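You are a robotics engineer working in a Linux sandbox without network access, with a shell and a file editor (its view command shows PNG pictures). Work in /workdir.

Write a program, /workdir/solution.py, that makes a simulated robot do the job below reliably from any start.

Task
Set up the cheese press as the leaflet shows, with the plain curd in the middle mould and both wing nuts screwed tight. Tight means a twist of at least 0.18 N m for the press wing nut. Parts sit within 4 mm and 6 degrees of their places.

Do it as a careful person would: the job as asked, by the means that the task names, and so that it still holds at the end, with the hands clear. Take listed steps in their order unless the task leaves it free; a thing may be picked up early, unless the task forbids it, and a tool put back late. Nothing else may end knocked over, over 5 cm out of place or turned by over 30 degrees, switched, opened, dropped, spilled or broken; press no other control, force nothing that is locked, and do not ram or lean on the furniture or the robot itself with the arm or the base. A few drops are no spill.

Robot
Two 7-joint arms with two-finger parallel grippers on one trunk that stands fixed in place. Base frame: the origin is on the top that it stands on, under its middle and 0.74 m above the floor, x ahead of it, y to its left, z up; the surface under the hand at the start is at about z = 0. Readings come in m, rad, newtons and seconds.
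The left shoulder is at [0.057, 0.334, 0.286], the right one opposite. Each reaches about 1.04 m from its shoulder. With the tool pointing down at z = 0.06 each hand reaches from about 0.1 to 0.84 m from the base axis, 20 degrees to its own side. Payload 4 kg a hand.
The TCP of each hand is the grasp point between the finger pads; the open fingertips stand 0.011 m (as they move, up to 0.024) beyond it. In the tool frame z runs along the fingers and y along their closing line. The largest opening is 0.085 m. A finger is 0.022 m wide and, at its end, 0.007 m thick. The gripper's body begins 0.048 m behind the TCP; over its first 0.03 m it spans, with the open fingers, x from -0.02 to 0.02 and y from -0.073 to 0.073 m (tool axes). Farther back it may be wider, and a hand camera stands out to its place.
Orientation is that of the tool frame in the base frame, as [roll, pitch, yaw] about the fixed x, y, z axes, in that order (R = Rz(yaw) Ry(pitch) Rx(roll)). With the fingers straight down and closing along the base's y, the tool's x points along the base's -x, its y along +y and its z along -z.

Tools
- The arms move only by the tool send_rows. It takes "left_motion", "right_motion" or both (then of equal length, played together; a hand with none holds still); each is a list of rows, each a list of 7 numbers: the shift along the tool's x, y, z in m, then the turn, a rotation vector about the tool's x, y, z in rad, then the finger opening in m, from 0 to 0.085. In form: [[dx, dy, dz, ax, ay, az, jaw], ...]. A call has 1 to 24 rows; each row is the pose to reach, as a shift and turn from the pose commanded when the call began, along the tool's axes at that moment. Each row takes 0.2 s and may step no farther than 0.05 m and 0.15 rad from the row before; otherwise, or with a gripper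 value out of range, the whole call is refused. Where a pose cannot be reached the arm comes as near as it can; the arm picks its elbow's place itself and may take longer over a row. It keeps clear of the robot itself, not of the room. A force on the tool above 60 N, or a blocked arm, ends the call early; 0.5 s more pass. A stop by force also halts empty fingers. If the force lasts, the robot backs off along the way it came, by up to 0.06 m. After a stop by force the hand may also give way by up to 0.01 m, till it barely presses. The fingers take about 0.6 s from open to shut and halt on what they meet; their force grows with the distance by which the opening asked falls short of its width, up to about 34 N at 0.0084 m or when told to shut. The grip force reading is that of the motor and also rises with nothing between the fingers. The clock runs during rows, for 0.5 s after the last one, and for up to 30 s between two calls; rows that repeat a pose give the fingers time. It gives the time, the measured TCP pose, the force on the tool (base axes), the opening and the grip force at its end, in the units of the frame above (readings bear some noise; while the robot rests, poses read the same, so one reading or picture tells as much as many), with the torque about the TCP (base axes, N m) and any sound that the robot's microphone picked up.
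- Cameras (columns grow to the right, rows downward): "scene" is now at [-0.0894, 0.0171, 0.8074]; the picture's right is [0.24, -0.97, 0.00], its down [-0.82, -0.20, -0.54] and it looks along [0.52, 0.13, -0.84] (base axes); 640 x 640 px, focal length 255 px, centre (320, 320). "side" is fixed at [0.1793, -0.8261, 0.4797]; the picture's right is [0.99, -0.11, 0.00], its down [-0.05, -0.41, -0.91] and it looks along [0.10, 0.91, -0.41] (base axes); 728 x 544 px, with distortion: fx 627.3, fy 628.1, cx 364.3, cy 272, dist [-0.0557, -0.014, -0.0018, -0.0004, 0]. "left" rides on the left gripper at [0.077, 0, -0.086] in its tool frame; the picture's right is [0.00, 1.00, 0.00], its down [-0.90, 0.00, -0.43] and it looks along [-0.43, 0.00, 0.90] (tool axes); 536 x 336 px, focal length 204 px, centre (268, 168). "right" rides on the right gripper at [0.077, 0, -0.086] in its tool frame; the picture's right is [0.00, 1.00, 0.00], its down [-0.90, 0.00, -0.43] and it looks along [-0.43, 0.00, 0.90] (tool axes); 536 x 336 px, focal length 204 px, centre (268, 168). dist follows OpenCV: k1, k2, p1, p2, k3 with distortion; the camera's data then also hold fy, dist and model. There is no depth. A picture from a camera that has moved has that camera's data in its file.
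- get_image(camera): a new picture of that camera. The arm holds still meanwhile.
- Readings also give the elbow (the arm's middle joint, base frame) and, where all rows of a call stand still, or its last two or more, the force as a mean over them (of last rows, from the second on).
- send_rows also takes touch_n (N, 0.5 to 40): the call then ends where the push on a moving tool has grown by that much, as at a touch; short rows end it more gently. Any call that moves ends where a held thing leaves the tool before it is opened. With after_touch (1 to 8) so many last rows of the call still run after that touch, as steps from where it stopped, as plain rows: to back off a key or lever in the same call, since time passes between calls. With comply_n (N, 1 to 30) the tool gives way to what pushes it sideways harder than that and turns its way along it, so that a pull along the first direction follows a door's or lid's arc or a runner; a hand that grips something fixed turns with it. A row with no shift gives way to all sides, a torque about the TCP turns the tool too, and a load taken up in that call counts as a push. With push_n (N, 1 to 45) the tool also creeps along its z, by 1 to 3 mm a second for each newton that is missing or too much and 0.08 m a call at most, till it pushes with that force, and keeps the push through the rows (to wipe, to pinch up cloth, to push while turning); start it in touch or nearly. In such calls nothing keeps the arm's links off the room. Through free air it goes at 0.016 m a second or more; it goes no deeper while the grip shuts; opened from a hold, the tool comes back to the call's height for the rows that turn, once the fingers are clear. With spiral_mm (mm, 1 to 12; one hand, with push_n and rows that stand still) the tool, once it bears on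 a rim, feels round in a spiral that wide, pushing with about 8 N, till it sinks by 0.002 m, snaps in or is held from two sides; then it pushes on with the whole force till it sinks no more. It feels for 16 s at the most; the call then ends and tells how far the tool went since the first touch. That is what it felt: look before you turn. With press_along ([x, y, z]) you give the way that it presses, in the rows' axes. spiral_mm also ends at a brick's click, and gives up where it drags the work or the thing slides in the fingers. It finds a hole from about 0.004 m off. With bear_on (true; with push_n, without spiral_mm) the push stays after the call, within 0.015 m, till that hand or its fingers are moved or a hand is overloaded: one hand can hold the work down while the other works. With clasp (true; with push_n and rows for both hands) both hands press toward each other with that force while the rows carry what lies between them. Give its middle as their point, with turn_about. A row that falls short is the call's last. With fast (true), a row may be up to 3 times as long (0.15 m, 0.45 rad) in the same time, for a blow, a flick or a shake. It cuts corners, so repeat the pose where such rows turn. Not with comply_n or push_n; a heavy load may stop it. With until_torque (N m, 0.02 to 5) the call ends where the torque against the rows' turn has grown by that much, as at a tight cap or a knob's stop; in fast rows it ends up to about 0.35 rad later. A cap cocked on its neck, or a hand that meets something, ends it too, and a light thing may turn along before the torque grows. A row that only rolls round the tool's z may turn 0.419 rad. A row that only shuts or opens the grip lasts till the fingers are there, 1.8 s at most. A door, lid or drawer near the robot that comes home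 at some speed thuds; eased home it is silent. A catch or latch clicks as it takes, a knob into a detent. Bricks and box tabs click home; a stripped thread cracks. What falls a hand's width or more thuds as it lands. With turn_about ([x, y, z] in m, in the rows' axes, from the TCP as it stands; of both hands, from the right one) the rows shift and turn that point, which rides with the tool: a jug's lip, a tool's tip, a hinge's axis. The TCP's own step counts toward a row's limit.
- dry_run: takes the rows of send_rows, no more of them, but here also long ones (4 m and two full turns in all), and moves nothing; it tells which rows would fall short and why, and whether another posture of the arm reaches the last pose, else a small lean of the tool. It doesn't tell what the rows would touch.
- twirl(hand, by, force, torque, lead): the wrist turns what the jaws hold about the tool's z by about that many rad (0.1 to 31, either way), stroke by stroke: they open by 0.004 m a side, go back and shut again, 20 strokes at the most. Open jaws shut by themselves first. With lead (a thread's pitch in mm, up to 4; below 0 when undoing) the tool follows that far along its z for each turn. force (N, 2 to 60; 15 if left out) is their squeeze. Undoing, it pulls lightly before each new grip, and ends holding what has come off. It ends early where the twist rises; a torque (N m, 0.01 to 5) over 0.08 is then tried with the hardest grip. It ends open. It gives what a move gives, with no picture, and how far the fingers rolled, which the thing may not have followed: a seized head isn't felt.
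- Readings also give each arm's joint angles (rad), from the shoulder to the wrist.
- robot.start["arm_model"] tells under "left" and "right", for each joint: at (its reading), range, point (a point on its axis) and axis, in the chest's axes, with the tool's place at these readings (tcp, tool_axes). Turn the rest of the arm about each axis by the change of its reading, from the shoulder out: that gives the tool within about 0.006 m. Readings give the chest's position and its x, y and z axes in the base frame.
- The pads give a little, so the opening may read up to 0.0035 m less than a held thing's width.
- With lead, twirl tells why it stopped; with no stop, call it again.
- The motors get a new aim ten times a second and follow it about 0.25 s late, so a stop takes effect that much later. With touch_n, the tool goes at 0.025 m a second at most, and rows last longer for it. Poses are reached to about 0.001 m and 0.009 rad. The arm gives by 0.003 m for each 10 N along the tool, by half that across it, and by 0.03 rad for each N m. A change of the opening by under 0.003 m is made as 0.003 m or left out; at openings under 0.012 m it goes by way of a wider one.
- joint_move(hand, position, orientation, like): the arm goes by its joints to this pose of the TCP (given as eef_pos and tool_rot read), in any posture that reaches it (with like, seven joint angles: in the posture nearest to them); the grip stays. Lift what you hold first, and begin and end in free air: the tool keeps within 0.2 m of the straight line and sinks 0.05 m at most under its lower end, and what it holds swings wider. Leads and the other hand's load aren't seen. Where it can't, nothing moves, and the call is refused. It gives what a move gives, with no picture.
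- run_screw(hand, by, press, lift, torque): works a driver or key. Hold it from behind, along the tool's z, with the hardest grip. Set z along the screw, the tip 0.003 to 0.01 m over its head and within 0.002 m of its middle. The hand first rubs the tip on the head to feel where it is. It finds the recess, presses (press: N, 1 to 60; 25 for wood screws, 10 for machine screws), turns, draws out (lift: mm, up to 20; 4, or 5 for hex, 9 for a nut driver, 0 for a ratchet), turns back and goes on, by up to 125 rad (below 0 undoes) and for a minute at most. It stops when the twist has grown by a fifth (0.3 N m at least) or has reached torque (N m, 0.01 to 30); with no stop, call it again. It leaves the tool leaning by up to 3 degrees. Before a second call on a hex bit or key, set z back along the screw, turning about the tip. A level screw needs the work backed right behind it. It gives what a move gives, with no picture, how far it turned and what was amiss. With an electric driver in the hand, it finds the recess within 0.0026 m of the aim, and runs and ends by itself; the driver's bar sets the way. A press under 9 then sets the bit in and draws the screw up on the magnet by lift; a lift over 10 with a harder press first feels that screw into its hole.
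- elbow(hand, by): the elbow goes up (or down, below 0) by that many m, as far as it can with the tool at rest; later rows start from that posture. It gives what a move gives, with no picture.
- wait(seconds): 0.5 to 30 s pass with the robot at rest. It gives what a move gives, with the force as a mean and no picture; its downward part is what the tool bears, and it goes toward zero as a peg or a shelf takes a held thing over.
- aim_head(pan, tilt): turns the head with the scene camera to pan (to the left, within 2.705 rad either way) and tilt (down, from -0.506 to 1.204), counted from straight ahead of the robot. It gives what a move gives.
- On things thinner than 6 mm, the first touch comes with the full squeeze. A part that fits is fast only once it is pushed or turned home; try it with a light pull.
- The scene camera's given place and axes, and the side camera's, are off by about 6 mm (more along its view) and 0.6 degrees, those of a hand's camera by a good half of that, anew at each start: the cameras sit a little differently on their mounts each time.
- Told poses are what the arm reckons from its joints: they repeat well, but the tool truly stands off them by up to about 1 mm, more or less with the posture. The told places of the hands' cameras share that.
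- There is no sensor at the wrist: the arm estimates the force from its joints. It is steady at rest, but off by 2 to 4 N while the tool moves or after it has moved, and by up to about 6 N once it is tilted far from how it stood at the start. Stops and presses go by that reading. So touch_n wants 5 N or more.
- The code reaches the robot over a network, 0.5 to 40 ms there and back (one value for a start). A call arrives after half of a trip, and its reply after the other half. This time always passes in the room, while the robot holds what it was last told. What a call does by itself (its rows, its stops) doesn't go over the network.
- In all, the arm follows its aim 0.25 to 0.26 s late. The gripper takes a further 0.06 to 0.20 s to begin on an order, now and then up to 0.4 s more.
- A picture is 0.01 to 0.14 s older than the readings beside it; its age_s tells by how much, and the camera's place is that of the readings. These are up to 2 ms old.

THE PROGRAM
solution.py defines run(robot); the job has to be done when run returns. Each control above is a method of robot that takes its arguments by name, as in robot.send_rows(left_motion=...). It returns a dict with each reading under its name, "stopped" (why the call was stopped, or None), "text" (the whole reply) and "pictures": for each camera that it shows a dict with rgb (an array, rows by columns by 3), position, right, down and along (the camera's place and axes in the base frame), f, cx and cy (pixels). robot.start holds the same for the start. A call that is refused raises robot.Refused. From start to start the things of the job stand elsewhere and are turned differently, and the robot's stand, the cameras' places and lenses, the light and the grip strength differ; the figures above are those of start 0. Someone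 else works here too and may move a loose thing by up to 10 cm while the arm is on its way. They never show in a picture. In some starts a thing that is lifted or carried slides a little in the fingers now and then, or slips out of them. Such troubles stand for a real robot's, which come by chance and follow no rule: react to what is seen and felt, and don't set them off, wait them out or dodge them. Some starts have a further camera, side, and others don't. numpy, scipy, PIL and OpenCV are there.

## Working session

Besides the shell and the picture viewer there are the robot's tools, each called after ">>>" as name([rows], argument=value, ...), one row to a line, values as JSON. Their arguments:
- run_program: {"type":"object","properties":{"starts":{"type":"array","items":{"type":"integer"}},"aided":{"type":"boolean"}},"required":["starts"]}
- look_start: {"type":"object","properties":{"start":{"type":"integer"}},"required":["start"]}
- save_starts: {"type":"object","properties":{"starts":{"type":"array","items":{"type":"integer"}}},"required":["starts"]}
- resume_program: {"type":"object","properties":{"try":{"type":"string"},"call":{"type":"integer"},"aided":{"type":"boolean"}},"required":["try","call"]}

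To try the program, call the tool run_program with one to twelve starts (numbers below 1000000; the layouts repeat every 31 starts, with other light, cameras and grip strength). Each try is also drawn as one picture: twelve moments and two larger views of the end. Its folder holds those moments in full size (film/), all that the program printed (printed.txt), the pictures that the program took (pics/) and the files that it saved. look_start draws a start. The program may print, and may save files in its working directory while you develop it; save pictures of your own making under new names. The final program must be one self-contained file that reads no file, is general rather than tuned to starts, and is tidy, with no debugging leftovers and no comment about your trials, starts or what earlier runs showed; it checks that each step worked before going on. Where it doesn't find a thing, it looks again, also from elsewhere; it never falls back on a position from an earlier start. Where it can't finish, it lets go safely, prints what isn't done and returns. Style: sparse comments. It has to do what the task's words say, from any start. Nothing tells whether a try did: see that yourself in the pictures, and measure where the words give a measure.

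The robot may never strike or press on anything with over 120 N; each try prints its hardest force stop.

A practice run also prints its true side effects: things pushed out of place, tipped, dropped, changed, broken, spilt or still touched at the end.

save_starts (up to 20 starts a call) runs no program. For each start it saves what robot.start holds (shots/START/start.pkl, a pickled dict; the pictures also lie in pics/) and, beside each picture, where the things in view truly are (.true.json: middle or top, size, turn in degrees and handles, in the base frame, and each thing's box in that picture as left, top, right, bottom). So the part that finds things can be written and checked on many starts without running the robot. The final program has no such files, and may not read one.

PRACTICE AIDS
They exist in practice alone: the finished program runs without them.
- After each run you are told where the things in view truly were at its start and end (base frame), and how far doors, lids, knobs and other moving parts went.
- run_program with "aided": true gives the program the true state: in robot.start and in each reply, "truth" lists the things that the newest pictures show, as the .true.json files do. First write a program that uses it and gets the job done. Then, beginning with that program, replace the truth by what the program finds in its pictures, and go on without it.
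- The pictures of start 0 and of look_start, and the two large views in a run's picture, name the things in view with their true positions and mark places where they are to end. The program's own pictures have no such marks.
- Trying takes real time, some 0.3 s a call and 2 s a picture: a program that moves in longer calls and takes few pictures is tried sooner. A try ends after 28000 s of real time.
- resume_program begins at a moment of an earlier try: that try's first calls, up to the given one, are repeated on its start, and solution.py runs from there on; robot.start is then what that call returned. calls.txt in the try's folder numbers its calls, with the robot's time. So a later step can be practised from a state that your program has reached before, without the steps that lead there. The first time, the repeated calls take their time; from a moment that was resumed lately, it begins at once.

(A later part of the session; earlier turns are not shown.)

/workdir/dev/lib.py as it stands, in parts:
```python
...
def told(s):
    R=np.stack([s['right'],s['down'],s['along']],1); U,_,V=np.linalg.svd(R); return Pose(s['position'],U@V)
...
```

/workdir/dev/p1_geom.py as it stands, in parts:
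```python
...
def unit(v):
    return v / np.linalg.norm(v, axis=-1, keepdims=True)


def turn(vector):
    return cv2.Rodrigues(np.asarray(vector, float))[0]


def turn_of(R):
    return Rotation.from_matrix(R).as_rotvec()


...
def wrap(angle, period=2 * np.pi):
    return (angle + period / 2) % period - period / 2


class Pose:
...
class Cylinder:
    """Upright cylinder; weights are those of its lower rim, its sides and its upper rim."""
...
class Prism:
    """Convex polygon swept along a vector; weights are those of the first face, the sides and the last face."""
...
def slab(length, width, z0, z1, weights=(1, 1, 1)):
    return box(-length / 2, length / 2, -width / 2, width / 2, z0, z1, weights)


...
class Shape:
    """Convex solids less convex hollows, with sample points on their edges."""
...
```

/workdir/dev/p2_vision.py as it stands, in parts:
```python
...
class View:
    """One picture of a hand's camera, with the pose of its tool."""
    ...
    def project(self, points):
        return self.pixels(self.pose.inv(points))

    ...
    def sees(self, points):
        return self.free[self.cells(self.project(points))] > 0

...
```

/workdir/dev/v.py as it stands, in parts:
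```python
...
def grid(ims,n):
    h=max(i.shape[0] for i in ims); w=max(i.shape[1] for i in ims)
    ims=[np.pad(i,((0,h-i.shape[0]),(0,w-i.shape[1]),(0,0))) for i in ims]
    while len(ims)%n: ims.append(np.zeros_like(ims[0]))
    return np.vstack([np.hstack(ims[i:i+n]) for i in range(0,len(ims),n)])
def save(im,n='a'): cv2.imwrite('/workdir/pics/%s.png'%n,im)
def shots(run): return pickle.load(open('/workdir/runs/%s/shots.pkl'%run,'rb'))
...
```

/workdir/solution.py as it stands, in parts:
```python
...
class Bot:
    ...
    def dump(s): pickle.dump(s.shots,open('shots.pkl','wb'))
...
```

```bash
cd /workdir; cat > dev/p15_grip.py <<'EOF'


# ---------------------------------------------------------------- the gripper (tool frame)

OPEN = 0.085
CAMERA = Pose((0.0767, 0, -0.086), turn(-0.44481 * Y) @ turn(90 * DEG * Z))


def tip(jaw):
    """How far the fingertips stand beyond the TCP."""
    return np.sqrt(0.055 ** 2 - (jaw / 2 - 0.0062) ** 2) - 0.0305


def pad(jaw, side, grow=0.0):
    y, z = jaw / 2 / MM, tip(jaw) / MM
    return box(-11 - grow, 11 + grow, side * (y - grow), side * (y + 7 + grow), z - 37.5, z + grow)


def linkage(jaw):
    y, z = jaw / 2 / MM, tip(jaw) / MM
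    bodies = [box(-19, 19, -22, 22, -70, -50)]
    for s in (1, -1):
        bodies += [Prism([(-8, s * a, b) for a, b in ((y + 6, z - 3), (y + 14, z - 15), (y + 18, z - 40), (y + 6, z - 40))], (16, 0, 0)),
                   Prism([(-20, s * a, b) for a, b in ((y + 1, z - 39), (y + 31, z - 39), (y / 3 + 59, -78), (6, -78))], (40, 0, 0))]
    return bodies


def gripper_outline(jaw):
    return [b.corners for b in linkage(jaw) + [pad(jaw, 1, 0.8), pad(jaw, -1, 0.8), box(-40, 40, -60, 60, -80, -70)]]
EOF
cat > dev/p3_parts.py <<'EOF'


# ---------------------------------------------------------------- the parts

ROD_X, ROD_TOP, FOOT_TOP, BOSS_X = 128, 160.5, 24, 66
BOARD_TOP = 0.008


def rod_holes(r, height):
    return [Cylinder(r, -1, height, s * ROD_X, weights=(0, 0, 2)) for s in (1, -1)]


def bar(width, height):
    return Shape([slab(290, width, 0, height, (0.3, 0.3, 1))], rod_holes(5.15, height))


def ring(outer, inner, height, weights, gap):
    return Shape([Cylinder(outer, 0, height, weights=weights)], [Cylinder(inner, -1, height, weights=(0, 0, 1))], gap)


def wing(side):
    outline = (6.5, 1), (17.2, 6.2), (18.6, 14.6), (16.1, 17.7), (11.6, 16.7), (6.5, 9.7)
    return Prism([(side * x, -1.75, z) for x, z in outline], (0, 3.5, 0), (1, 0.5, 1))


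class Kind:
    """A sort of part: its shape, its tint, and after what turn about its upright it looks the same (0 if round)."""

    def __init__(self, name, count, shape, tint, period=0.0):
        self.name, self.count, self.shape, self.tint, self.period = name, count, shape, np.array(tint), period
        self.height, self.long = shape.size[2], shape.size[0] > 0.1


STEEL = (0.18, 0.16, 0.3)
CURD = Shape([Cylinder(21, 0, 26, weights=(0.5, 1, 1))])
ROD = Shape([Cylinder(4, -20, 0, weights=(0, 0.3, 1))], gap=1)
FOOT = Kind('foot', 1, Shape([slab(300, 100, 0, FOOT_TOP, (0.3, 0.3, 1))]
                             + [Cylinder(4, FOOT_TOP, ROD_TOP, s * ROD_X, weights=(0.5, 0.3, 1)) for s in (1, -1)]),
            (0.21, 0.10, 0.1), np.pi)
PAN = Kind('whey pan', 1, Shape([slab(210, 62, 0, 11, (0.3, 0.3, 1))]
                                + [box(s * 105, s * 143, -15, 15, 0, 8, (0.3, 0.3, 1)) for s in (1, -1)],
                                [slab(205, 57, 1.5, 11, (0.2, 0, 0.3))] + rod_holes(5, 8)), STEEL, np.pi)
PLATE = Kind('draining plate', 1, Shape([slab(200, 52.5, 0, 12, (0.3, 0.3, 1))]
                                        + [Cylinder(21.5, 12, 16, s * BOSS_X, weights=(0.5, 0, 0.5)) for s in (1, 0, -1)]),
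             (-0.24, 0.52, 0.06), np.pi)
MOULD = Kind('mould', 3, ring(26, 23, 43, (0.5, 1, 1), 2), (0.18, 0.09, 0.54))
CHILLI = Kind('chilli curd', 1, CURD, (0.51, -0.29, 0.28))
PLAIN = Kind('plain curd', 1, CURD, (0.26, -0.06, 0.4))
HERB = Kind('herb curd', 1, CURD, (0.12, -0.20, 0.38))
FOLLOWER = Kind('follower', 3, Shape([Cylinder(22, 0, 11, weights=(0.5, 1, 1)), Cylinder(10, 11, 31.5, weights=(0.3, 1, 1))]),
                (0.46, -0.31, 0.19))
WOOD_BAR = Kind('wooden bar', 1, bar(30, 14), (0.44, -0.26, 0.31), np.pi)
RED_BAR = Kind('red bar', 1, bar(24, 8), (1.0, 0.14, 0.0), np.pi)
SPRING = Kind('spring', 2, ring(8.5, 5.2, 24, (0.5, 1, 1), 1), STEEL)
WASHER = Kind('washer', 2, ring(12, 4.45, 4, (0.3, 0.3, 1), 1), (0.45, -0.69, -0.09))
NUT = Kind('wing nut', 2, Shape([Cylinder(7.2, 0, 10.7, weights=(0.5, 0.5, 1)), wing(1), wing(-1)],
                                [Cylinder(4.1, -1, 10.7, weights=(0, 0, 1))], 1), STEEL, np.pi)
KINDS = [FOOT, PAN, PLATE, WOOD_BAR, RED_BAR, MOULD, CHILLI, PLAIN, HERB, FOLLOWER, WASHER, SPRING, NUT]
EOF
cat > /tmp/t.py <<'EOF'
from dev.lib import *
print(CAMERA.R)
ims=[]
for st in (24,28,36,69):
    A=shots('005_start%d'%st); M=pickle.load(open('runs/005_start%d/mount.pkl'%st,'rb'))
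    V=[]
    for s in A:
        if s['name'][:3]=='sur':
            m=M[s['hand']]; V.append(View(s,told(s)*CAMERA.inv,0.085,CAMERA*Pose(m[:3],turn(m[3:6]))))
    xs,ys=np.meshgrid(np.arange(0.62,-0.08,-0.002),np.arange(0.7,-0.7,-0.002),indexing='ij')
    P=np.stack([xs,ys,0*xs+0.015],-1); acc=0; W=1e-9
    for v in V:
        uv=v.project(P).astype(np.float32); w=v.sees(P)*(unit(v.pose.p-P)[...,2])**12
        acc=acc+cv2.remap(v.rgb,uv[...,0],uv[...,1],cv2.INTER_LINEAR)*w[...,None]; W=W+w
    ims.append((acc/W[...,None]).astype(np.uint8)[...,::-1])
save(grid(ims,2))
EOF
./py /tmp/t.py
```

```text
[[ 0.   -0.9  -0.43]
 [ 1.    0.    0.  ]
 [ 0.   -0.43  0.9 ]]
```

View /workdir/pics/a.png

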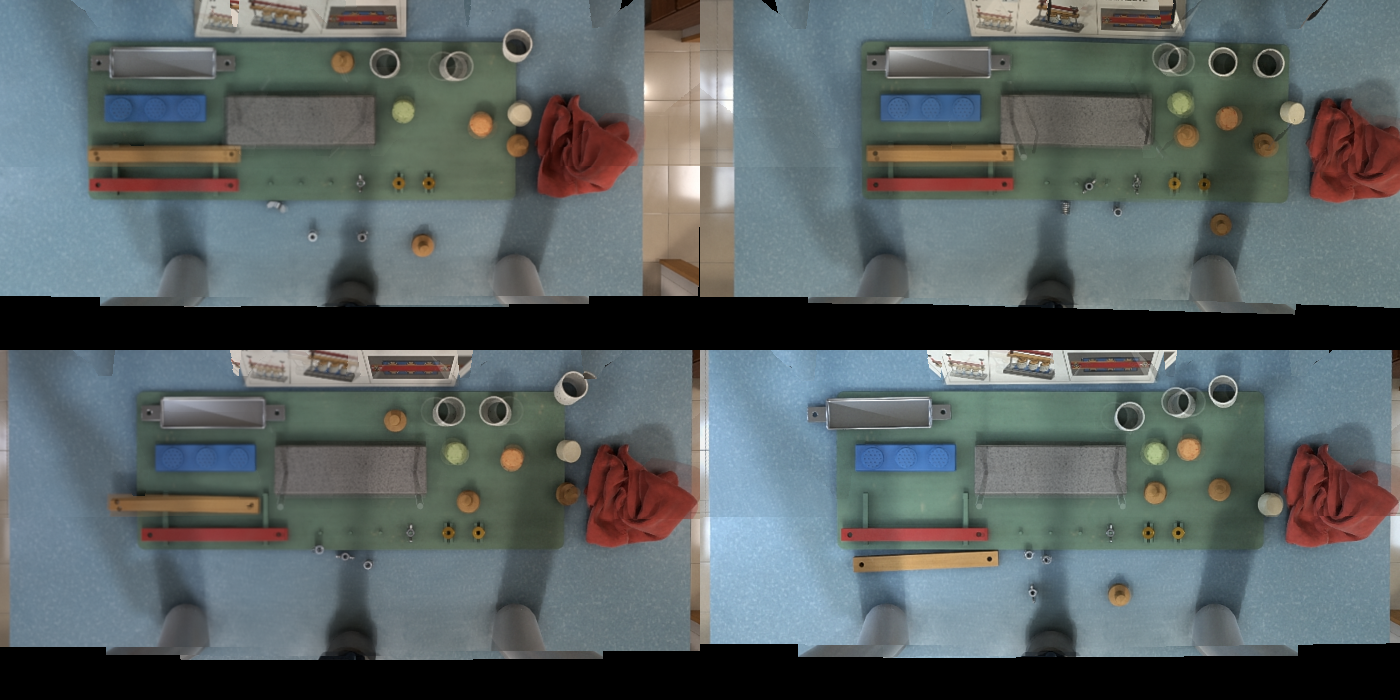

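```bash
cd /workdir; cat > dev/p5_arm.py <<'EOF'


# ---------------------------------------------------------------- the arms

SHOULDER, UPPER_ARM, FOREARM, WRIST = np.array([0.06, 0.33, 0.2858]), 0.4208, 0.3143, 0.3095
LIMITS = np.array([3.054, 2.2, 3.054, 2.53, 3.054, 2.04, 3.054])


class Trouble(Exception):
    pass


def down(yaw, lean=0.0):
    """Fingers down. At yaw 0 the camera is on the robot's side; a lean brings it over the fingertips."""
    return turn(yaw * Z) @ turn(lean * Y) @ np.diag([-1.0, 1, -1])


def between(a, b, shares, laps=0):
    """Poses on the straight way from a to b, with whole extra laps about the upright."""
    q = Rotation.from_matrix(b.R @ a.R.T).as_quat()
    twist = wrap(2 * np.arctan2(q[2], q[3])) + 2 * np.pi * laps
    swing = turn_of(turn(-twist * Z) @ b.R @ a.R.T)
    return [Pose(a.p + t * (b.p - a.p), turn(t * twist * Z) @ turn(t * swing) @ a.R) for t in shares]


class Arm:
    def __init__(self, robot, name):
        self.robot, self.name, self.side = robot, name, 1 if name == 'left' else -1
        self.shoulder = SHOULDER * (1, self.side, 1)
        self.home = Pose((0.36, 0.40 * self.side, 0.34), down(50 * DEG * self.side))
        self.mount, self.white, self.jaw, self.held = CAMERA, np.zeros(3), OPEN, None
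        self.read(robot.start)

    def read(self, reply):
        def value(key):
            return np.array(reply[f'{self.name}_{key}'], float)
        self.tool = Pose(value('eef_pos'), Rotation.from_euler('xyz', value('tool_rot')).as_matrix())
        self.force, self.torque, self.joints = value('force'), value('ft_torque'), value('joint angles')
        self.width, self.elbow = float(value('grip_width')), value('elbow')
        return reply.get('stopped')

    def posture(self, tool, swivel=0.35):
        """Joint angles for a tool pose, with the elbow up and a little outward."""
        v = tool(-WRIST * Z) - self.shoulder
        span, u = np.linalg.norm(v).clip(0.15, UPPER_ARM + FOREARM - 1e-4), unit(v)
        up = turn(-self.side * swivel * u) @ unit(Z - u[2] * u)
        along = (UPPER_ARM ** 2 - FOREARM ** 2 + span ** 2) / (2 * span * UPPER_ARM)
        upper, hinge = along * u + np.sqrt(1 - along ** 2) * up, np.cross(up, u)
        frame = np.stack([np.cross(hinge, upper), hinge, upper], 1)
        bend = np.arccos((span ** 2 - UPPER_ARM ** 2 - FOREARM ** 2) / (2 * UPPER_ARM * FOREARM))
        wrist = (frame @ turn(bend * Y)).T @ tool.R @ np.diag([-1.0, -1, 1])
        first, last = (Rotation.from_matrix(m).as_euler('ZYZ') for m in (frame, wrist))
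        return np.r_[first, bend, last] * (-self.side, 1, self.side, 1, self.side, 1, self.side)

    def ease(self, tool):
        """The least angle that a joint has left before its stop or before the arm is straight."""
        q = self.posture(tool)
        return min((LIMITS - np.abs(q) - (0, 0, 0, -0.1, 0, 0, 0.2)).min(), q[3] - 0.35, q[5] - 0.1)

    def laps(self, a, b, roll):
        """The way round from a to b that keeps the last joint, now at roll, within its range."""
        def worst(laps):
            q = np.unwrap([self.posture(p)[6] for p in between(a, b, np.linspace(0, 1, 9), laps)])
            return abs(q[-1] + 2 * np.pi * np.round((roll - q[0]) / (2 * np.pi)))
        return min((0, 1, -1), key=worst)

    def way(self, a, b, step, turn_step, laps=0, gentle=False):
        fine = between(a, b, (0, 0.1), laps)
        size = max(np.linalg.norm(b.p - a.p) / step, 10 * np.linalg.norm(turn_of(fine[1].R @ fine[0].R.T)) / turn_step)
        if not gentle or size < 1:
            count = max(1, int(np.ceil(size)))
            return between(a, b, np.arange(1, count + 1) / count, laps)
        steps = np.r_[0.3, 0.65, np.ones(max(0, int(np.ceil(size - 1.9)))), 0.65, 0.3]
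        return between(a, b, np.cumsum(steps) / steps.sum(), laps)

    def rows(self, poses, start, jaw):
        return {f'{self.name}_motion': [[*(start.inv * p).p.tolist(), *turn_of(start.R.T @ p.R).tolist(), float(jaw)] for p in poses]}

    def send(self, rows, **options):
        """Returns whether a touch or twist that was asked for ended the call."""
        stopped = self.read(self.robot.send_rows(**rows, **options))
        self.jaw = rows[f'{self.name}_motion'][-1][6]
        if stopped and not options:
            raise Trouble(f'the {self.name} hand {stopped}')
        return bool(stopped)

    def go(self, target, jaw=None, step=0.045, turn_step=0.14, **options):
        far = np.linalg.norm(turn_of(target.R @ self.tool.R.T)) > 0.3 or np.linalg.norm(target.p - self.tool.p) > 0.1
        laps = self.laps(self.tool, target, self.joints[6]) if far else 0
        poses, start = self.way(self.tool, target, step, turn_step, laps, not options), self.tool
        for k in range(0, len(poses), 21):
            if self.send(self.rows(poses[k:k + 21], start, self.jaw if jaw is None else jaw), **options):
                return True
            start = poses[k:k + 21][-1]
        if not options and np.linalg.norm(self.tool.p - target.p) > 0.012:
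            raise Trouble(f'the {self.name} hand fell short')
        return False

    def settle(self, target, within=0.3 * MM):
        for _ in range(4):
            off = self.tool.inv * target
            if np.linalg.norm(off.p) < within and np.linalg.norm(turn_of(off.R)) < within / 0.1:
                break
            self.go(target)

    def feel(self, target, speed=0.02, force=7):
        """Moves until it touches something; returns whether it did."""
        return self.go(target, step=speed * 0.2, turn_step=0.03, touch_n=force)

    def grip(self, jaw):
        self.send(self.rows([self.tool], self.tool, np.clip(jaw, 0, OPEN)))

    def reaches(self, stations):
        poses, last, roll = [], self.tool, self.joints[6]
        for pose in stations:
            poses += self.way(last, pose, 1.0, 1.5, self.laps(last, pose, roll))
            last, roll = pose, self.posture(pose)[6]
        try:
            reply = self.robot.dry_run(**self.rows(poses, self.tool, self.jaw))
        except self.robot.Refused:
            return False
        return not reply.get(f'{self.name} hand would fall short')

    def unwind(self, tool):
        """Goes by its joints to the usual posture; only high above the work."""
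        self.read(self.robot.joint_move(hand=self.name, position=tool.p.tolist(), like=self.posture(tool).tolist(),
                                        orientation=Rotation.from_matrix(tool.R).as_euler('xyz').tolist()))

    def look(self):
        self.read(self.robot.wait(seconds=0.5))
        picture = self.robot.get_image(camera=self.name)['pictures'][self.name]
        return View(picture, self.tool, min(self.width, OPEN), self.mount, self.white)
EOF
cat > dev/x_survey.py <<'EOF'

import pickle
def run(robot):
    log=open('log.txt','w')
    def P(*a): print(*a,file=log,flush=True)
    np.set_printoptions(precision=3,suppress=True,linewidth=200)
    arms=[Arm(robot,n) for n in ('left','right')]
    out=[]
    for a in arms:
        P(a.name,a.tool.p,a.joints)
        a.send(a.rows(a.way(a.tool,Pose((min(a.tool.p[0],0.4),a.tool.p[1],max(a.tool.p[2],0.34)),a.tool.R),0.045,0.14),a.tool,OPEN))
    for a in arms:
        a.unwind(a.home); P(a.name,a.tool.p,a.joints,a.posture(a.tool))
    for a in arms:
        for x,y,lean in ((0.46,0.36,15),(0.46,0.11,15),(0.26,0.08,25),(0.28,0.30,25)):
            R=down(0,lean*DEG); t=Pose(np.array([x,y*a.side,0.335])-R@CAMERA.p,R)
            ok=a.reaches([t]); a.go(t); 
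            P(ok,(a.tool.p-t.p)*1e3,a.joints,a.posture(a.tool))
            v=a.look(); out.append(dict(rgb=v.rgb,f=v.f,cx=v.centre[0],cy=v.centre[1],p=v.tool.p,R=v.tool.R,jaw=v.jaw,hand=a.name))
        a.go(a.home); P('home',a.joints,a.posture(a.tool))
        for k in range(4):
            P((a.tool.p-a.home.p)*1e3,np.degrees(turn_of(a.tool.R@a.home.R.T))); a.go(a.home)
    r=robot.get_image(camera='left'); P([k for k in r.keys()])
    pickle.dump(out,open('views.pkl','wb')); pickle.dump(robot.start.get('truth'),open('truth.pkl','wb'))
EOF
cat > mk <<'EOF'
#!/bin/bash
cd /workdir; files=$(python -c "
import glob,os
print(' '.join(sorted(glob.glob('dev/p[0-9]*.py'),key=lambda f:float('0.'+os.path.basename(f)[1:].split('_')[0]))))")
cat $files "$@" > solution.py; python -m py_compile solution.py && wc -l solution.py
EOF
chmod +x mk; ./mk dev/x_survey.py
```

```text
577 solution.py
```

>>> run_program(starts=[0])

```text
start 0: the program ran to its end; ended at 48 s after 47 calls; force stops 0; side effects: none; picture: runs/008_start0/film.png
truly, at the start (base frame, m): cheese press foot middle [0.38, 0.1, 0.088], turned -90.0 degrees; whey pan middle [0.495, 0.375, 0.014], turned -90.0 degrees; draining plate middle [0.365, 0.468, 0.016], turned 106.0 degrees; cheese mould middle [0.434, -0.1, 0.03], turned 43.0 degrees; chilli curd middle [0.415, -0.195, 0.021], turned -90.0 degrees; cheese follower middle [0.335, -0.11, 0.024], turned -90.0 degrees; cheese mould middle [0.495, -0.195, 0.03], turned -90.0 degrees; plain curd middle [0.407, -0.338, 0.018], turned -106.0 degrees; cheese follower middle [0.18, -0.035, 0.016], turned -32.0 degrees; cheese mould middle [0.488, -0.29, 0.03], turned -17.0 degrees; herb curd middle [0.498, 0.06, 0.021],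 turned -129.0 degrees; cheese follower middle [0.318, -0.272, 0.024], turned 141.0 degrees; wooden press bar middle [0.181, 0.334, 0.007], turned 80.0 degrees; red press bar middle [0.252, 0.37, 0.022], turned -90.0 degrees; press spring middle [0.209, 0.032, 0.012], turned 117.0 degrees; brass press washer middle [0.255, -0.096, 0.017], turned -90.0 degrees
truly, at the end (base frame, m): cheese press foot middle [0.38, 0.1, 0.088], turned -90.0 degrees; whey pan middle [0.495, 0.375, 0.014], turned -90.0 degrees; draining plate middle [0.365, 0.468, 0.016], turned 106.0 degrees; cheese mould middle [0.434, -0.1, 0.03], turned 43.0 degrees; chilli curd middle [0.415, -0.195, 0.021], turned -90.0 degrees; cheese follower middle [0.335, -0.11, 0.024], turned -90.0 degrees; cheese mould middle [0.495, -0.195, 0.03], turned -90.0 degrees; plain curd middle [0.407, -0.338, 0.018], turned -106.0 degrees; cheese follower middle [0.18, -0.035, 0.016], turned -32.0 degrees; cheese mould middle [0.488, -0.29, 0.03], turned -17.0 degrees; herb curd middle [0.498, 0.06, 0.021], turned -129.0 degrees; cheese follower middle [0.318, -0.272, 0.024], turned 141.0 degrees; wooden press bar middle [0.181, 0.334, 0.007], turned 80.0 degrees; red press bar middle [0.252, 0.37, 0.022], turned -90.0 degrees; press spring middle [0.209, 0.032, 0.012], turned 117.0 degrees; brass press washer middle [0.255, -0.096, 0.017], turned -90.0 degrees
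```

```bash
cd /workdir; cat runs/008_start0/log.txt; ls runs/008_start0 runs/008_start0/pics | head -30; du -sh runs; df -h /workdir | tail -1
```

```text
left [0.461 0.289 0.275] [-0.665  0.482 -1.143  1.639  0.452  1.314  2.588]
right [ 0.456 -0.062  0.257] [ 0.353  0.471 -0.377  1.445  0.178  1.257  2.391]
left [0.36 0.4  0.34] [-1.548  0.25  -1.576  1.728  0.251  1.421  2.201] [-1.674  0.226 -1.709  1.753  0.224  1.424  2.197]
right [ 0.36 -0.4   0.34] [-1.546  0.248 -1.569  1.726  0.246  1.421  2.206] [-1.671  0.226 -1.706  1.754  0.223  1.423  2.196]
True [-0.628 -0.3   -0.679] [-0.595  0.888 -1.196  1.286  0.682  1.703  2.618] [-0.355  0.645 -0.545  1.312  0.282  1.534  2.952]
True [-0.628 -0.3   -0.479] [-0.045  0.939 -1.119  1.093  0.613  1.698  2.248] [ 0.162  0.739 -0.488  1.117  0.181  1.578  2.546]
True [-0.169 -0.6   -0.543] [-0.113  0.777 -1.265  1.672  0.353  1.417  1.927] [ 0.135  0.499 -0.695  1.698  0.004  1.352  2.325]
True [-0.969 -0.2   -0.243] [-0.777  0.764 -1.421  1.85   0.461  1.552  2.307] [-0.546  0.411 -0.842  1.878  0.166  1.411  2.76 ]
home [-1.515  0.356 -1.674  1.728  0.356  1.459  2.056] [-1.674  0.226 -1.709  1.755  0.225  1.421  2.191]
[ 0.7  0.9 -0.1] [-0.058 -0.07   0.282]
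[-0.1 -0.8 -0.1] [-0.059 -0.07  -0.291]
[-0.1 -0.8 -0.1] [-0.059 -0.07  -0.291]
[-0.4  0.4  0. ] [0.425 0.062 0.226]
True [-1.128  0.    -0.279] [-0.593  0.887 -1.192  1.286  0.681  1.705  2.62 ] [-0.355  0.644 -0.546  1.313  0.285  1.534  2.949]
True [-0.328  0.2    0.421] [-0.051  0.937 -1.124  1.098  0.614  1.695  2.255] [ 0.159  0.735 -0.49   1.122  0.182  1.572  2.555]
True [-0.369  1.     0.557] [-0.117  0.784 -1.272  1.669  0.354  1.422  1.922] [ 0.135  0.5   -0.695  1.695 -0.     1.356  2.327]
True [-0.769 -0.4    0.757] [-0.77   0.757 -1.412  1.847  0.457  1.555  2.311] [-0.542  0.411 -0.841  1.875  0.17   1.418  2.752]
home [-1.517  0.353 -1.667  1.728  0.349  1.456  2.068] [-1.67   0.226 -1.705  1.755  0.222  1.422  2.196]
[ 0.2 -0.2 -0.4] [ 0.234  0.077 -0.111]
[-0.1  0.4 -0.3] [-0.19  -0.04  -0.225]
[ 0.1 -0.4  0.5] [-0.19  -0.041  0.405]
[ 0.   0.4 -0.6] [ 0.322  0.151 -0.168]
['stopped', 'text', 'taken', 'pictures']
runs/008_start0:
calls.txt
film
film.png
log.txt
pics
printed.txt
solution.py
truth.pkl
views.pkl

runs/008_start0/pics:
000_left.json
000_left.png
000_right.json
000_right.png
000_scene.json
000_scene.png
000_side.json
000_side.png
009_left.json
009_left.png
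014_left.json
014_left.png
018_left.json
018_left.png
023_left.json
023_left.png
034_right.json
034_right.png
349M	runs
/dev/vda        252G  2.0G   80G   3% /
```

```bash
cd /workdir; cat > dev/x_fric.py <<'EOF'

import pickle
def run(robot):
    log=open('log.txt','w')
    def P(*a): print(*a,file=log,flush=True)
    np.set_printoptions(precision=2,suppress=True,linewidth=250)
    arms=[Arm(robot,n) for n in ('left','right')]
    for a in arms: a.unwind(a.home)
    a=arms[1]
    T=Pose((0.38,-0.1,0.27),down(-90*DEG)); a.unwind(T); cmd=T
    def to(p,n=1):
        nonlocal cmd
        a.send(a.rows(between(cmd,p,np.arange(1,n+1)/n),cmd,OPEN)); cmd=p
        return np.r_[(a.tool.p-T.p)*1e3,np.degrees(turn_of(a.tool.R@T.R.T))]
    for k,name,st in ((5,'rz',0.1*DEG),(0,'x',0.2e-3),(1,'y',0.2e-3),(3,'rx',0.1*DEG)):
        out=[]
        for i in list(range(1,13))+list(range(11,-7,-1)):
            x=np.zeros(6); x[k]=i*st
            out.append(to(Pose(T.p+x[:3],turn(x[3:])@T.R)))
        out=np.array(out); P(name,out[:,k]); P('  others',out.min(0),out.max(0))
        to(T)
    P('waits')
    for i in range(4):
        a.read(robot.wait(seconds=1)); P(np.r_[(a.tool.p-T.p)*1e3,np.degrees(turn_of(a.tool.R@T.R.T))])
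    P('returns')
    for i in range(3):
        to(Pose(T.p+(0.004,0.004,0.02),turn((0.03,0.03,0.03))@T.R),2); P(to(T,4))
    for i in range(3):
        to(Pose(T.p+(0.0,0.0,0.02),T.R),2); P(to(T,4))
    for i in range(3):
        to(Pose(T.p+(-0.004,-0.004,0.02),turn((-0.03,-0.03,-0.03))@T.R),2); P(to(T,4))
    P('descent')
    for i in range(10):
        P(to(T+(0,0,-0.002*i),2))
    P('dither')
    rng=np.random.default_rng(0)
    for i in range(8):
        to(Pose(T.p+rng.normal(0,0.01,3),turn(rng.normal(0,0.05,3))@T.R),2)
        ps=[Pose(T.p+s*np.array([1,1,1])*0.002,turn(s*np.array([1,1,1])*0.015)@T.R) for s in (1,1,-0.8,-0.8,0.6,0.6,-0.4,-0.4,0.2,0.2,0)]
        a.send(a.rows(ps,cmd,OPEN)); cmd=T
        P(np.r_[(a.tool.p-T.p)*1e3,np.degrees(turn_of(a.tool.R@T.R.T))])
EOF
./mk dev/x_fric.py
```

```text
594 solution.py
```

>>> run_program(starts=[0])

```text
start 0: the program ran to its end; ended at 171 s after 175 calls; force stops 0; side effects: none; picture: runs/009_start0/film.png
truly, at the start (base frame, m): cheese press foot middle [0.38, 0.1, 0.088], turned -90.0 degrees; whey pan middle [0.495, 0.375, 0.014], turned -90.0 degrees; draining plate middle [0.365, 0.468, 0.016], turned 106.0 degrees; cheese mould middle [0.434, -0.1, 0.03], turned 43.0 degrees; chilli curd middle [0.415, -0.195, 0.021], turned -90.0 degrees; cheese follower middle [0.335, -0.11, 0.024], turned -90.0 degrees; cheese mould middle [0.495, -0.195, 0.03], turned -90.0 degrees; plain curd middle [0.407, -0.338, 0.018], turned -106.0 degrees; cheese follower middle [0.18, -0.035, 0.016], turned -32.0 degrees; cheese mould middle [0.488, -0.29, 0.03], turned -17.0 degrees; herb curd middle [0.498, 0.06, 0.021], turned -129.0 degrees; cheese follower middle [0.318,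 -0.272, 0.024], turned 141.0 degrees; wooden press bar middle [0.181, 0.334, 0.007], turned 80.0 degrees; red press bar middle [0.252, 0.37, 0.022], turned -90.0 degrees; press spring middle [0.209, 0.032, 0.012], turned 117.0 degrees; brass press washer middle [0.255, -0.096, 0.017], turned -90.0 degrees
truly, at the end (base frame, m): cheese press foot middle [0.38, 0.1, 0.088], turned -90.0 degrees; whey pan middle [0.495, 0.375, 0.014], turned -90.0 degrees; draining plate middle [0.365, 0.468, 0.016], turned 106.0 degrees; cheese mould middle [0.434, -0.1, 0.03], turned 43.0 degrees; chilli curd middle [0.415, -0.195, 0.021], turned -90.0 degrees; cheese follower middle [0.335, -0.11, 0.024], turned -90.0 degrees; cheese mould middle [0.495, -0.195, 0.03], turned -90.0 degrees; plain curd middle [0.407, -0.338, 0.018], turned -106.0 degrees; cheese follower middle [0.18, -0.035, 0.016], turned -32.0 degrees; cheese mould middle [0.488, -0.29, 0.03], turned -17.0 degrees; herb curd middle [0.498, 0.06, 0.021], turned -129.0 degrees; cheese follower middle [0.318, -0.272, 0.024], turned 141.0 degrees; wooden press bar middle [0.181, 0.334, 0.007], turned 80.0 degrees; red press bar middle [0.252, 0.37, 0.022], turned -90.0 degrees; press spring middle [0.209, 0.032, 0.012], turned 117.0 degrees; brass press washer middle [0.255, -0.096, 0.017], turned -90.0 degrees
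```

```bash
cd /workdir; cat $(ls -d runs/*_start0 | tail -1)/log.txt
```

```text
rz [ 0.18  0.18  0.18  0.18  0.7   0.7   0.7   0.7   0.7   1.21  1.21  1.21  1.21  1.21  1.21  0.7   0.7   0.7   0.7   0.7   0.07  0.18  0.18  0.18  0.18 -0.39 -0.27 -0.27 -0.27 -0.27]
  others [ 0.5  -0.2   0.2  -0.23 -0.04 -0.39] [ 0.5  -0.1   0.5  -0.17  0.03  1.21]
x [ 0.5  0.5  0.5  0.5  1.3  1.2  1.2  1.2  1.2  2.4  2.3  2.3  2.3  2.3  2.3  1.5  1.5  1.5  1.5  1.5  0.1  0.2  0.2  0.1  0.1 -0.7 -0.6 -0.6 -0.6 -0.6]
  others [-0.7  -0.3   0.   -0.17  0.02  0.18] [ 2.4   0.5   0.3  -0.17  0.02  0.18]
y [-0.1 -0.1  0.9  0.9  0.9  0.9  0.9  2.   2.   1.9  1.9  2.   2.   1.9  1.9  2.   1.9  1.1  1.2  1.2  1.2  1.2  0.1  0.1  0.1  0.1  0.1 -0.8 -0.7 -0.8]
  others [-0.3  -0.8  -0.3  -0.17  0.02  0.18] [ 0.6   2.    0.2  -0.17  0.02  0.18]
rx [-0.17  0.29  0.29  0.29  0.29  0.29  0.29  0.8   0.8   0.8   0.8   1.2   1.2   1.2   1.2   0.74  0.74  0.74  0.74  0.74  0.23  0.23  0.23  0.23  0.23 -0.4  -0.4  -0.4  -0.4  -0.4 ]
  others [-0.7   0.   -0.4  -0.4  -0.21  0.13] [0.2  0.6  0.5  1.2  0.32 0.19]
waits
[ 0.    0.5   0.2  -0.4   0.09  0.18]
[ 0.    0.5   0.2  -0.4   0.09  0.18]
[-0.1   0.5   0.2  -0.4   0.09  0.18]
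[ 0.    0.5   0.2  -0.4   0.09  0.18]
returns
[ 0.   -0.3   0.4   0.   -0.09  0.01]
[-0.4   0.    0.    0.   -0.02  0.13]
[-0.3  -0.6  -0.3   0.   -0.02  0.13]
[ 0.2   0.   -0.3  -0.    0.09  0.13]
[ 0.1   0.3  -0.1  -0.    0.09  0.13]
[ 0.1   0.3  -0.3  -0.    0.09  0.13]
[-0.6  -0.1   0.1   0.   -0.09  0.01]
[-0.2  -0.2  -0.4  -0.17 -0.09  0.01]
[ 0.1  -0.4  -0.2   0.11 -0.21  0.01]
descent
[ 0.1  -0.2   0.2   0.11 -0.26  0.01]
[ 0.2  -0.1  -2.1  -0.    0.21  0.01]
[ 0.   -0.2  -4.3  -0.    0.21  0.01]
[ 0.2   0.   -6.2  -0.    0.21  0.01]
[ 0.3   0.   -7.9  -0.    0.21  0.01]
[  0.     0.1  -10.1   -0.     0.21   0.01]
[  0.3    0.   -12.6   -0.     0.21   0.01]
[  0.4    0.4  -13.8   -0.     0.21   0.01]
[  0.2    0.   -16.2   -0.     0.21   0.01]
[  0.3    0.4  -18.5   -0.     0.21   0.01]
dither
[ 0.    0.1  -0.2   0.11 -0.09 -0.1 ]
[ 0.    0.4  -0.3   0.23 -0.09 -0.1 ]
[0.1  0.1  0.   0.11 0.09 0.13]
[ 0.3  -0.4  -0.7  -0.    0.21  0.13]
[-0.2   0.3   0.1   0.11  0.02 -0.22]
[-0.4  -0.6   0.2   0.11 -0.09  0.13]
[0.1  0.1  0.1  0.11 0.09 0.01]
[-0.1   0.   -0.1  -0.    0.09  0.18]
```

```bash
cd /workdir; cat > dev/x_fric.py <<'EOF'

import pickle
def run(robot):
    log=open('log.txt','w')
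    def P(*a): print(*a,file=log,flush=True)
    np.set_printoptions(precision=2,suppress=True,linewidth=250)
    arms=[Arm(robot,n) for n in ('left','right')]
    for a in arms: a.unwind(a.home)
    a=arms[1]
    T=Pose((0.38,-0.1,0.27),down(-60*DEG,25*DEG)); a.unwind(T); cmd=T
    def err(t=T):
        d=t.inv*a.tool; return np.r_[d.p*1e3,np.degrees(turn_of(d.R))]
    def to(p,n=1,**kw):
        nonlocal cmd
        a.send(a.rows(between(cmd,p,np.arange(1,n+1)/n),cmd,OPEN),**kw); cmd=p
        return err(p)
    P('after jm',err())
    rng=np.random.default_rng(0)
    for d,r in ((0.0015,0.013),(0.003,0.026),(0.006,0.05),(0.012,0.07)):
        out=[]
        for i in range(8):
            to(T*Pose(d*rng.choice([-1,1],3)*rng.uniform(0.9,1.1,3),turn(r*rng.choice([-1,1],3)*rng.uniform(0.9,1.1,3))))
            out.append(to(T))
        P(d,r,'mean',np.mean(out,0),'std',np.std(out,0))
    P('1.3 mm steps x'); P(np.array([to(T*Pose(X*0.0013*i))+[1.3*i,0,0,0,0,0] for i in range(1,9)]).T)
    to(T)
    P('0.7 deg steps'); P(np.array([to(T*Pose(R=turn(Z*0.7*DEG*i)))+[0,0,0,0,0,0.7*i] for i in range(1,9)]).T)
    to(T)
    P('0.2 mm steps x'); P(np.array([to(T*Pose(X*0.0002*i))+[0.2*i,0,0,0,0,0] for i in range(1,16)]).T)
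    to(T)
    P('base z steps'); P(np.array([to(T+Z*-0.004*i,2) for i in range(1,9)]).T)
    to(T)
    P('base z steps touch'); P(np.array([to(T+Z*-0.004*i,2,touch_n=7) for i in range(1,9)]).T)
EOF
./mk dev/x_fric.py
```

```text
586 solution.py
```

>>> run_program(starts=[0])

```text
start 0: the program ran to its end; ended at 101 s after 118 calls; force stops 0; side effects: none; picture: runs/010_start0/film.png
truly, at the start (base frame, m): cheese press foot middle [0.38, 0.1, 0.088], turned -90.0 degrees; whey pan middle [0.495, 0.375, 0.014], turned -90.0 degrees; draining plate middle [0.365, 0.468, 0.016], turned 106.0 degrees; cheese mould middle [0.434, -0.1, 0.03], turned 43.0 degrees; chilli curd middle [0.415, -0.195, 0.021], turned -90.0 degrees; cheese follower middle [0.335, -0.11, 0.024], turned -90.0 degrees; cheese mould middle [0.495, -0.195, 0.03], turned -90.0 degrees; plain curd middle [0.407, -0.338, 0.018], turned -106.0 degrees; cheese follower middle [0.18, -0.035, 0.016], turned -32.0 degrees; cheese mould middle [0.488, -0.29, 0.03], turned -17.0 degrees; herb curd middle [0.498, 0.06, 0.021], turned -129.0 degrees; cheese follower middle [0.318, -0.272, 0.024], turned 141.0 degrees; wooden press bar middle [0.181, 0.334, 0.007], turned 80.0 degrees; red press bar middle [0.252, 0.37, 0.022], turned -90.0 degrees; press spring middle [0.209, 0.032, 0.012], turned 117.0 degrees; brass press washer middle [0.255, -0.096, 0.017], turned -90.0 degrees
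truly, at the end (base frame, m): cheese press foot middle [0.38, 0.1, 0.088], turned -90.0 degrees; whey pan middle [0.495, 0.375, 0.014], turned -90.0 degrees; draining plate middle [0.365, 0.468, 0.016], turned 106.0 degrees; cheese mould middle [0.434, -0.1, 0.03], turned 43.0 degrees; chilli curd middle [0.415, -0.195, 0.021], turned -90.0 degrees; cheese follower middle [0.335, -0.11, 0.024], turned -90.0 degrees; cheese mould middle [0.495, -0.195, 0.03], turned -90.0 degrees; plain curd middle [0.407, -0.338, 0.018], turned -106.0 degrees; cheese follower middle [0.18, -0.035, 0.016], turned -32.0 degrees; cheese mould middle [0.488, -0.29, 0.03], turned -17.0 degrees; herb curd middle [0.498, 0.06, 0.021], turned -129.0 degrees; cheese follower middle [0.318, -0.272, 0.024], turned 141.0 degrees; wooden press bar middle [0.181, 0.334, 0.007], turned 80.0 degrees; red press bar middle [0.252, 0.37, 0.022], turned -90.0 degrees; press spring middle [0.209, 0.032, 0.012], turned 117.0 degrees; brass press washer middle [0.255, -0.096, 0.017], turned -90.0 degrees
```

```bash
cd /workdir; cat $(ls -d runs/*_start0 | tail -1)/log.txt
```

```text
after jm [-0.31  0.47 -0.25 -0.08 -0.02  0.12]
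0.0015 0.013 mean [-0.07  0.06  0.17 -0.01 -0.03  0.01] std [0.29 0.31 0.39 0.12 0.12 0.17]
0.003 0.026 mean [-0.02 -0.04 -0.11  0.06 -0.07  0.03] std [0.38 0.29 0.36 0.17 0.13 0.1 ]
0.006 0.05 mean [ 0.19  0.09 -0.23 -0.09  0.07  0.03] std [0.24 0.27 0.22 0.13 0.15 0.14]
0.012 0.07 mean [ 0.37  0.04 -0.33  0.06  0.   -0.03] std [0.55 0.29 0.36 0.2  0.12 0.12]
1.3 mm steps x
[[ 1.55  3.05  4.43  5.06  6.6   7.45  9.2   9.75]
 [ 0.25 -0.46 -0.13  0.18  0.61 -0.04  0.09  0.44]
 [-0.38  0.1  -0.58 -0.18 -0.78 -0.06 -0.45 -0.2 ]
 [ 0.13  0.13  0.13  0.13  0.13  0.13  0.13  0.13]
 [ 0.1   0.1   0.1   0.1   0.1   0.1   0.1   0.1 ]
 [ 0.28  0.28  0.28  0.28  0.28  0.28  0.28  0.28]]
0.7 deg steps
[[-0.05 -0.09 -0.17 -0.13 -0.29 -0.2  -0.36 -0.36]
 [ 0.31  0.31  0.27  0.32  0.23  0.41  0.19  0.2 ]
 [-0.03  0.06  0.03  0.15  0.08  0.22  0.04  0.04]
 [-0.   -0.22  0.13  0.22  0.02  0.1  -0.32 -0.  ]
 [ 0.1   0.1  -0.18 -0.04 -0.03  0.17  0.07  0.21]
 [ 0.7   1.16  1.89  2.93  3.35  4.27  4.69  5.36]]
0.2 mm steps x
[[-0.11 -0.02 -0.02  1.08  1.08  1.04  1.8   1.72  1.68  1.68  1.68  3.08  3.    2.96  2.96]
 [ 0.45  0.36  0.36 -0.26 -0.22 -0.22 -0.08 -0.13 -0.04 -0.04 -0.04  0.52  0.47  0.47  0.47]
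 [ 0.17  0.1   0.1  -0.05 -0.38 -0.29  0.07  0.03  0.01  0.01  0.01 -0.22 -0.25 -0.16 -0.16]
 [ 0.08  0.08  0.08  0.2   0.08  0.08  0.08  0.08  0.08  0.08  0.08  0.08  0.08  0.08  0.08]
 [-0.08 -0.08 -0.08 -0.02 -0.08 -0.08 -0.08 -0.08 -0.08 -0.08 -0.08 -0.08 -0.08 -0.08 -0.08]
 [ 0.02  0.02  0.02  0.02  0.02  0.02  0.02  0.02  0.02  0.02  0.02  0.02  0.02  0.02  0.02]]
base z steps
[[ 0.    0.38  0.37  0.08  0.25  0.24  0.12 -0.08]
 [-0.09 -0.21  0.19  0.14 -0.12  0.27  0.17 -0.01]
 [ 0.11 -0.26 -0.49 -0.08 -0.1  -0.33 -0.5  -0.37]
 [ 0.08  0.2   0.08  0.2   0.08  0.08  0.08  0.2 ]
 [-0.02 -0.02 -0.02 -0.02 -0.02 -0.02 -0.13 -0.02]
 [ 0.02  0.02  0.02  0.02  0.02  0.02  0.02  0.02]]
base z steps touch
[[-0.11  0.17  0.2   0.28  0.05  0.24  0.34 -0.2 ]
 [-0.24  0.    0.31  0.22  0.04  0.27  0.04 -0.06]
 [-0.27 -0.36 -0.57 -0.64 -0.42 -0.33 -1.05 -0.31]
 [ 0.11  0.08  0.08  0.2   0.2   0.08  0.08  0.08]
 [-0.02 -0.13 -0.02 -0.02 -0.02 -0.02 -0.02 -0.13]
 [-0.03  0.02  0.02  0.02  0.02  0.02  0.02  0.02]]
```

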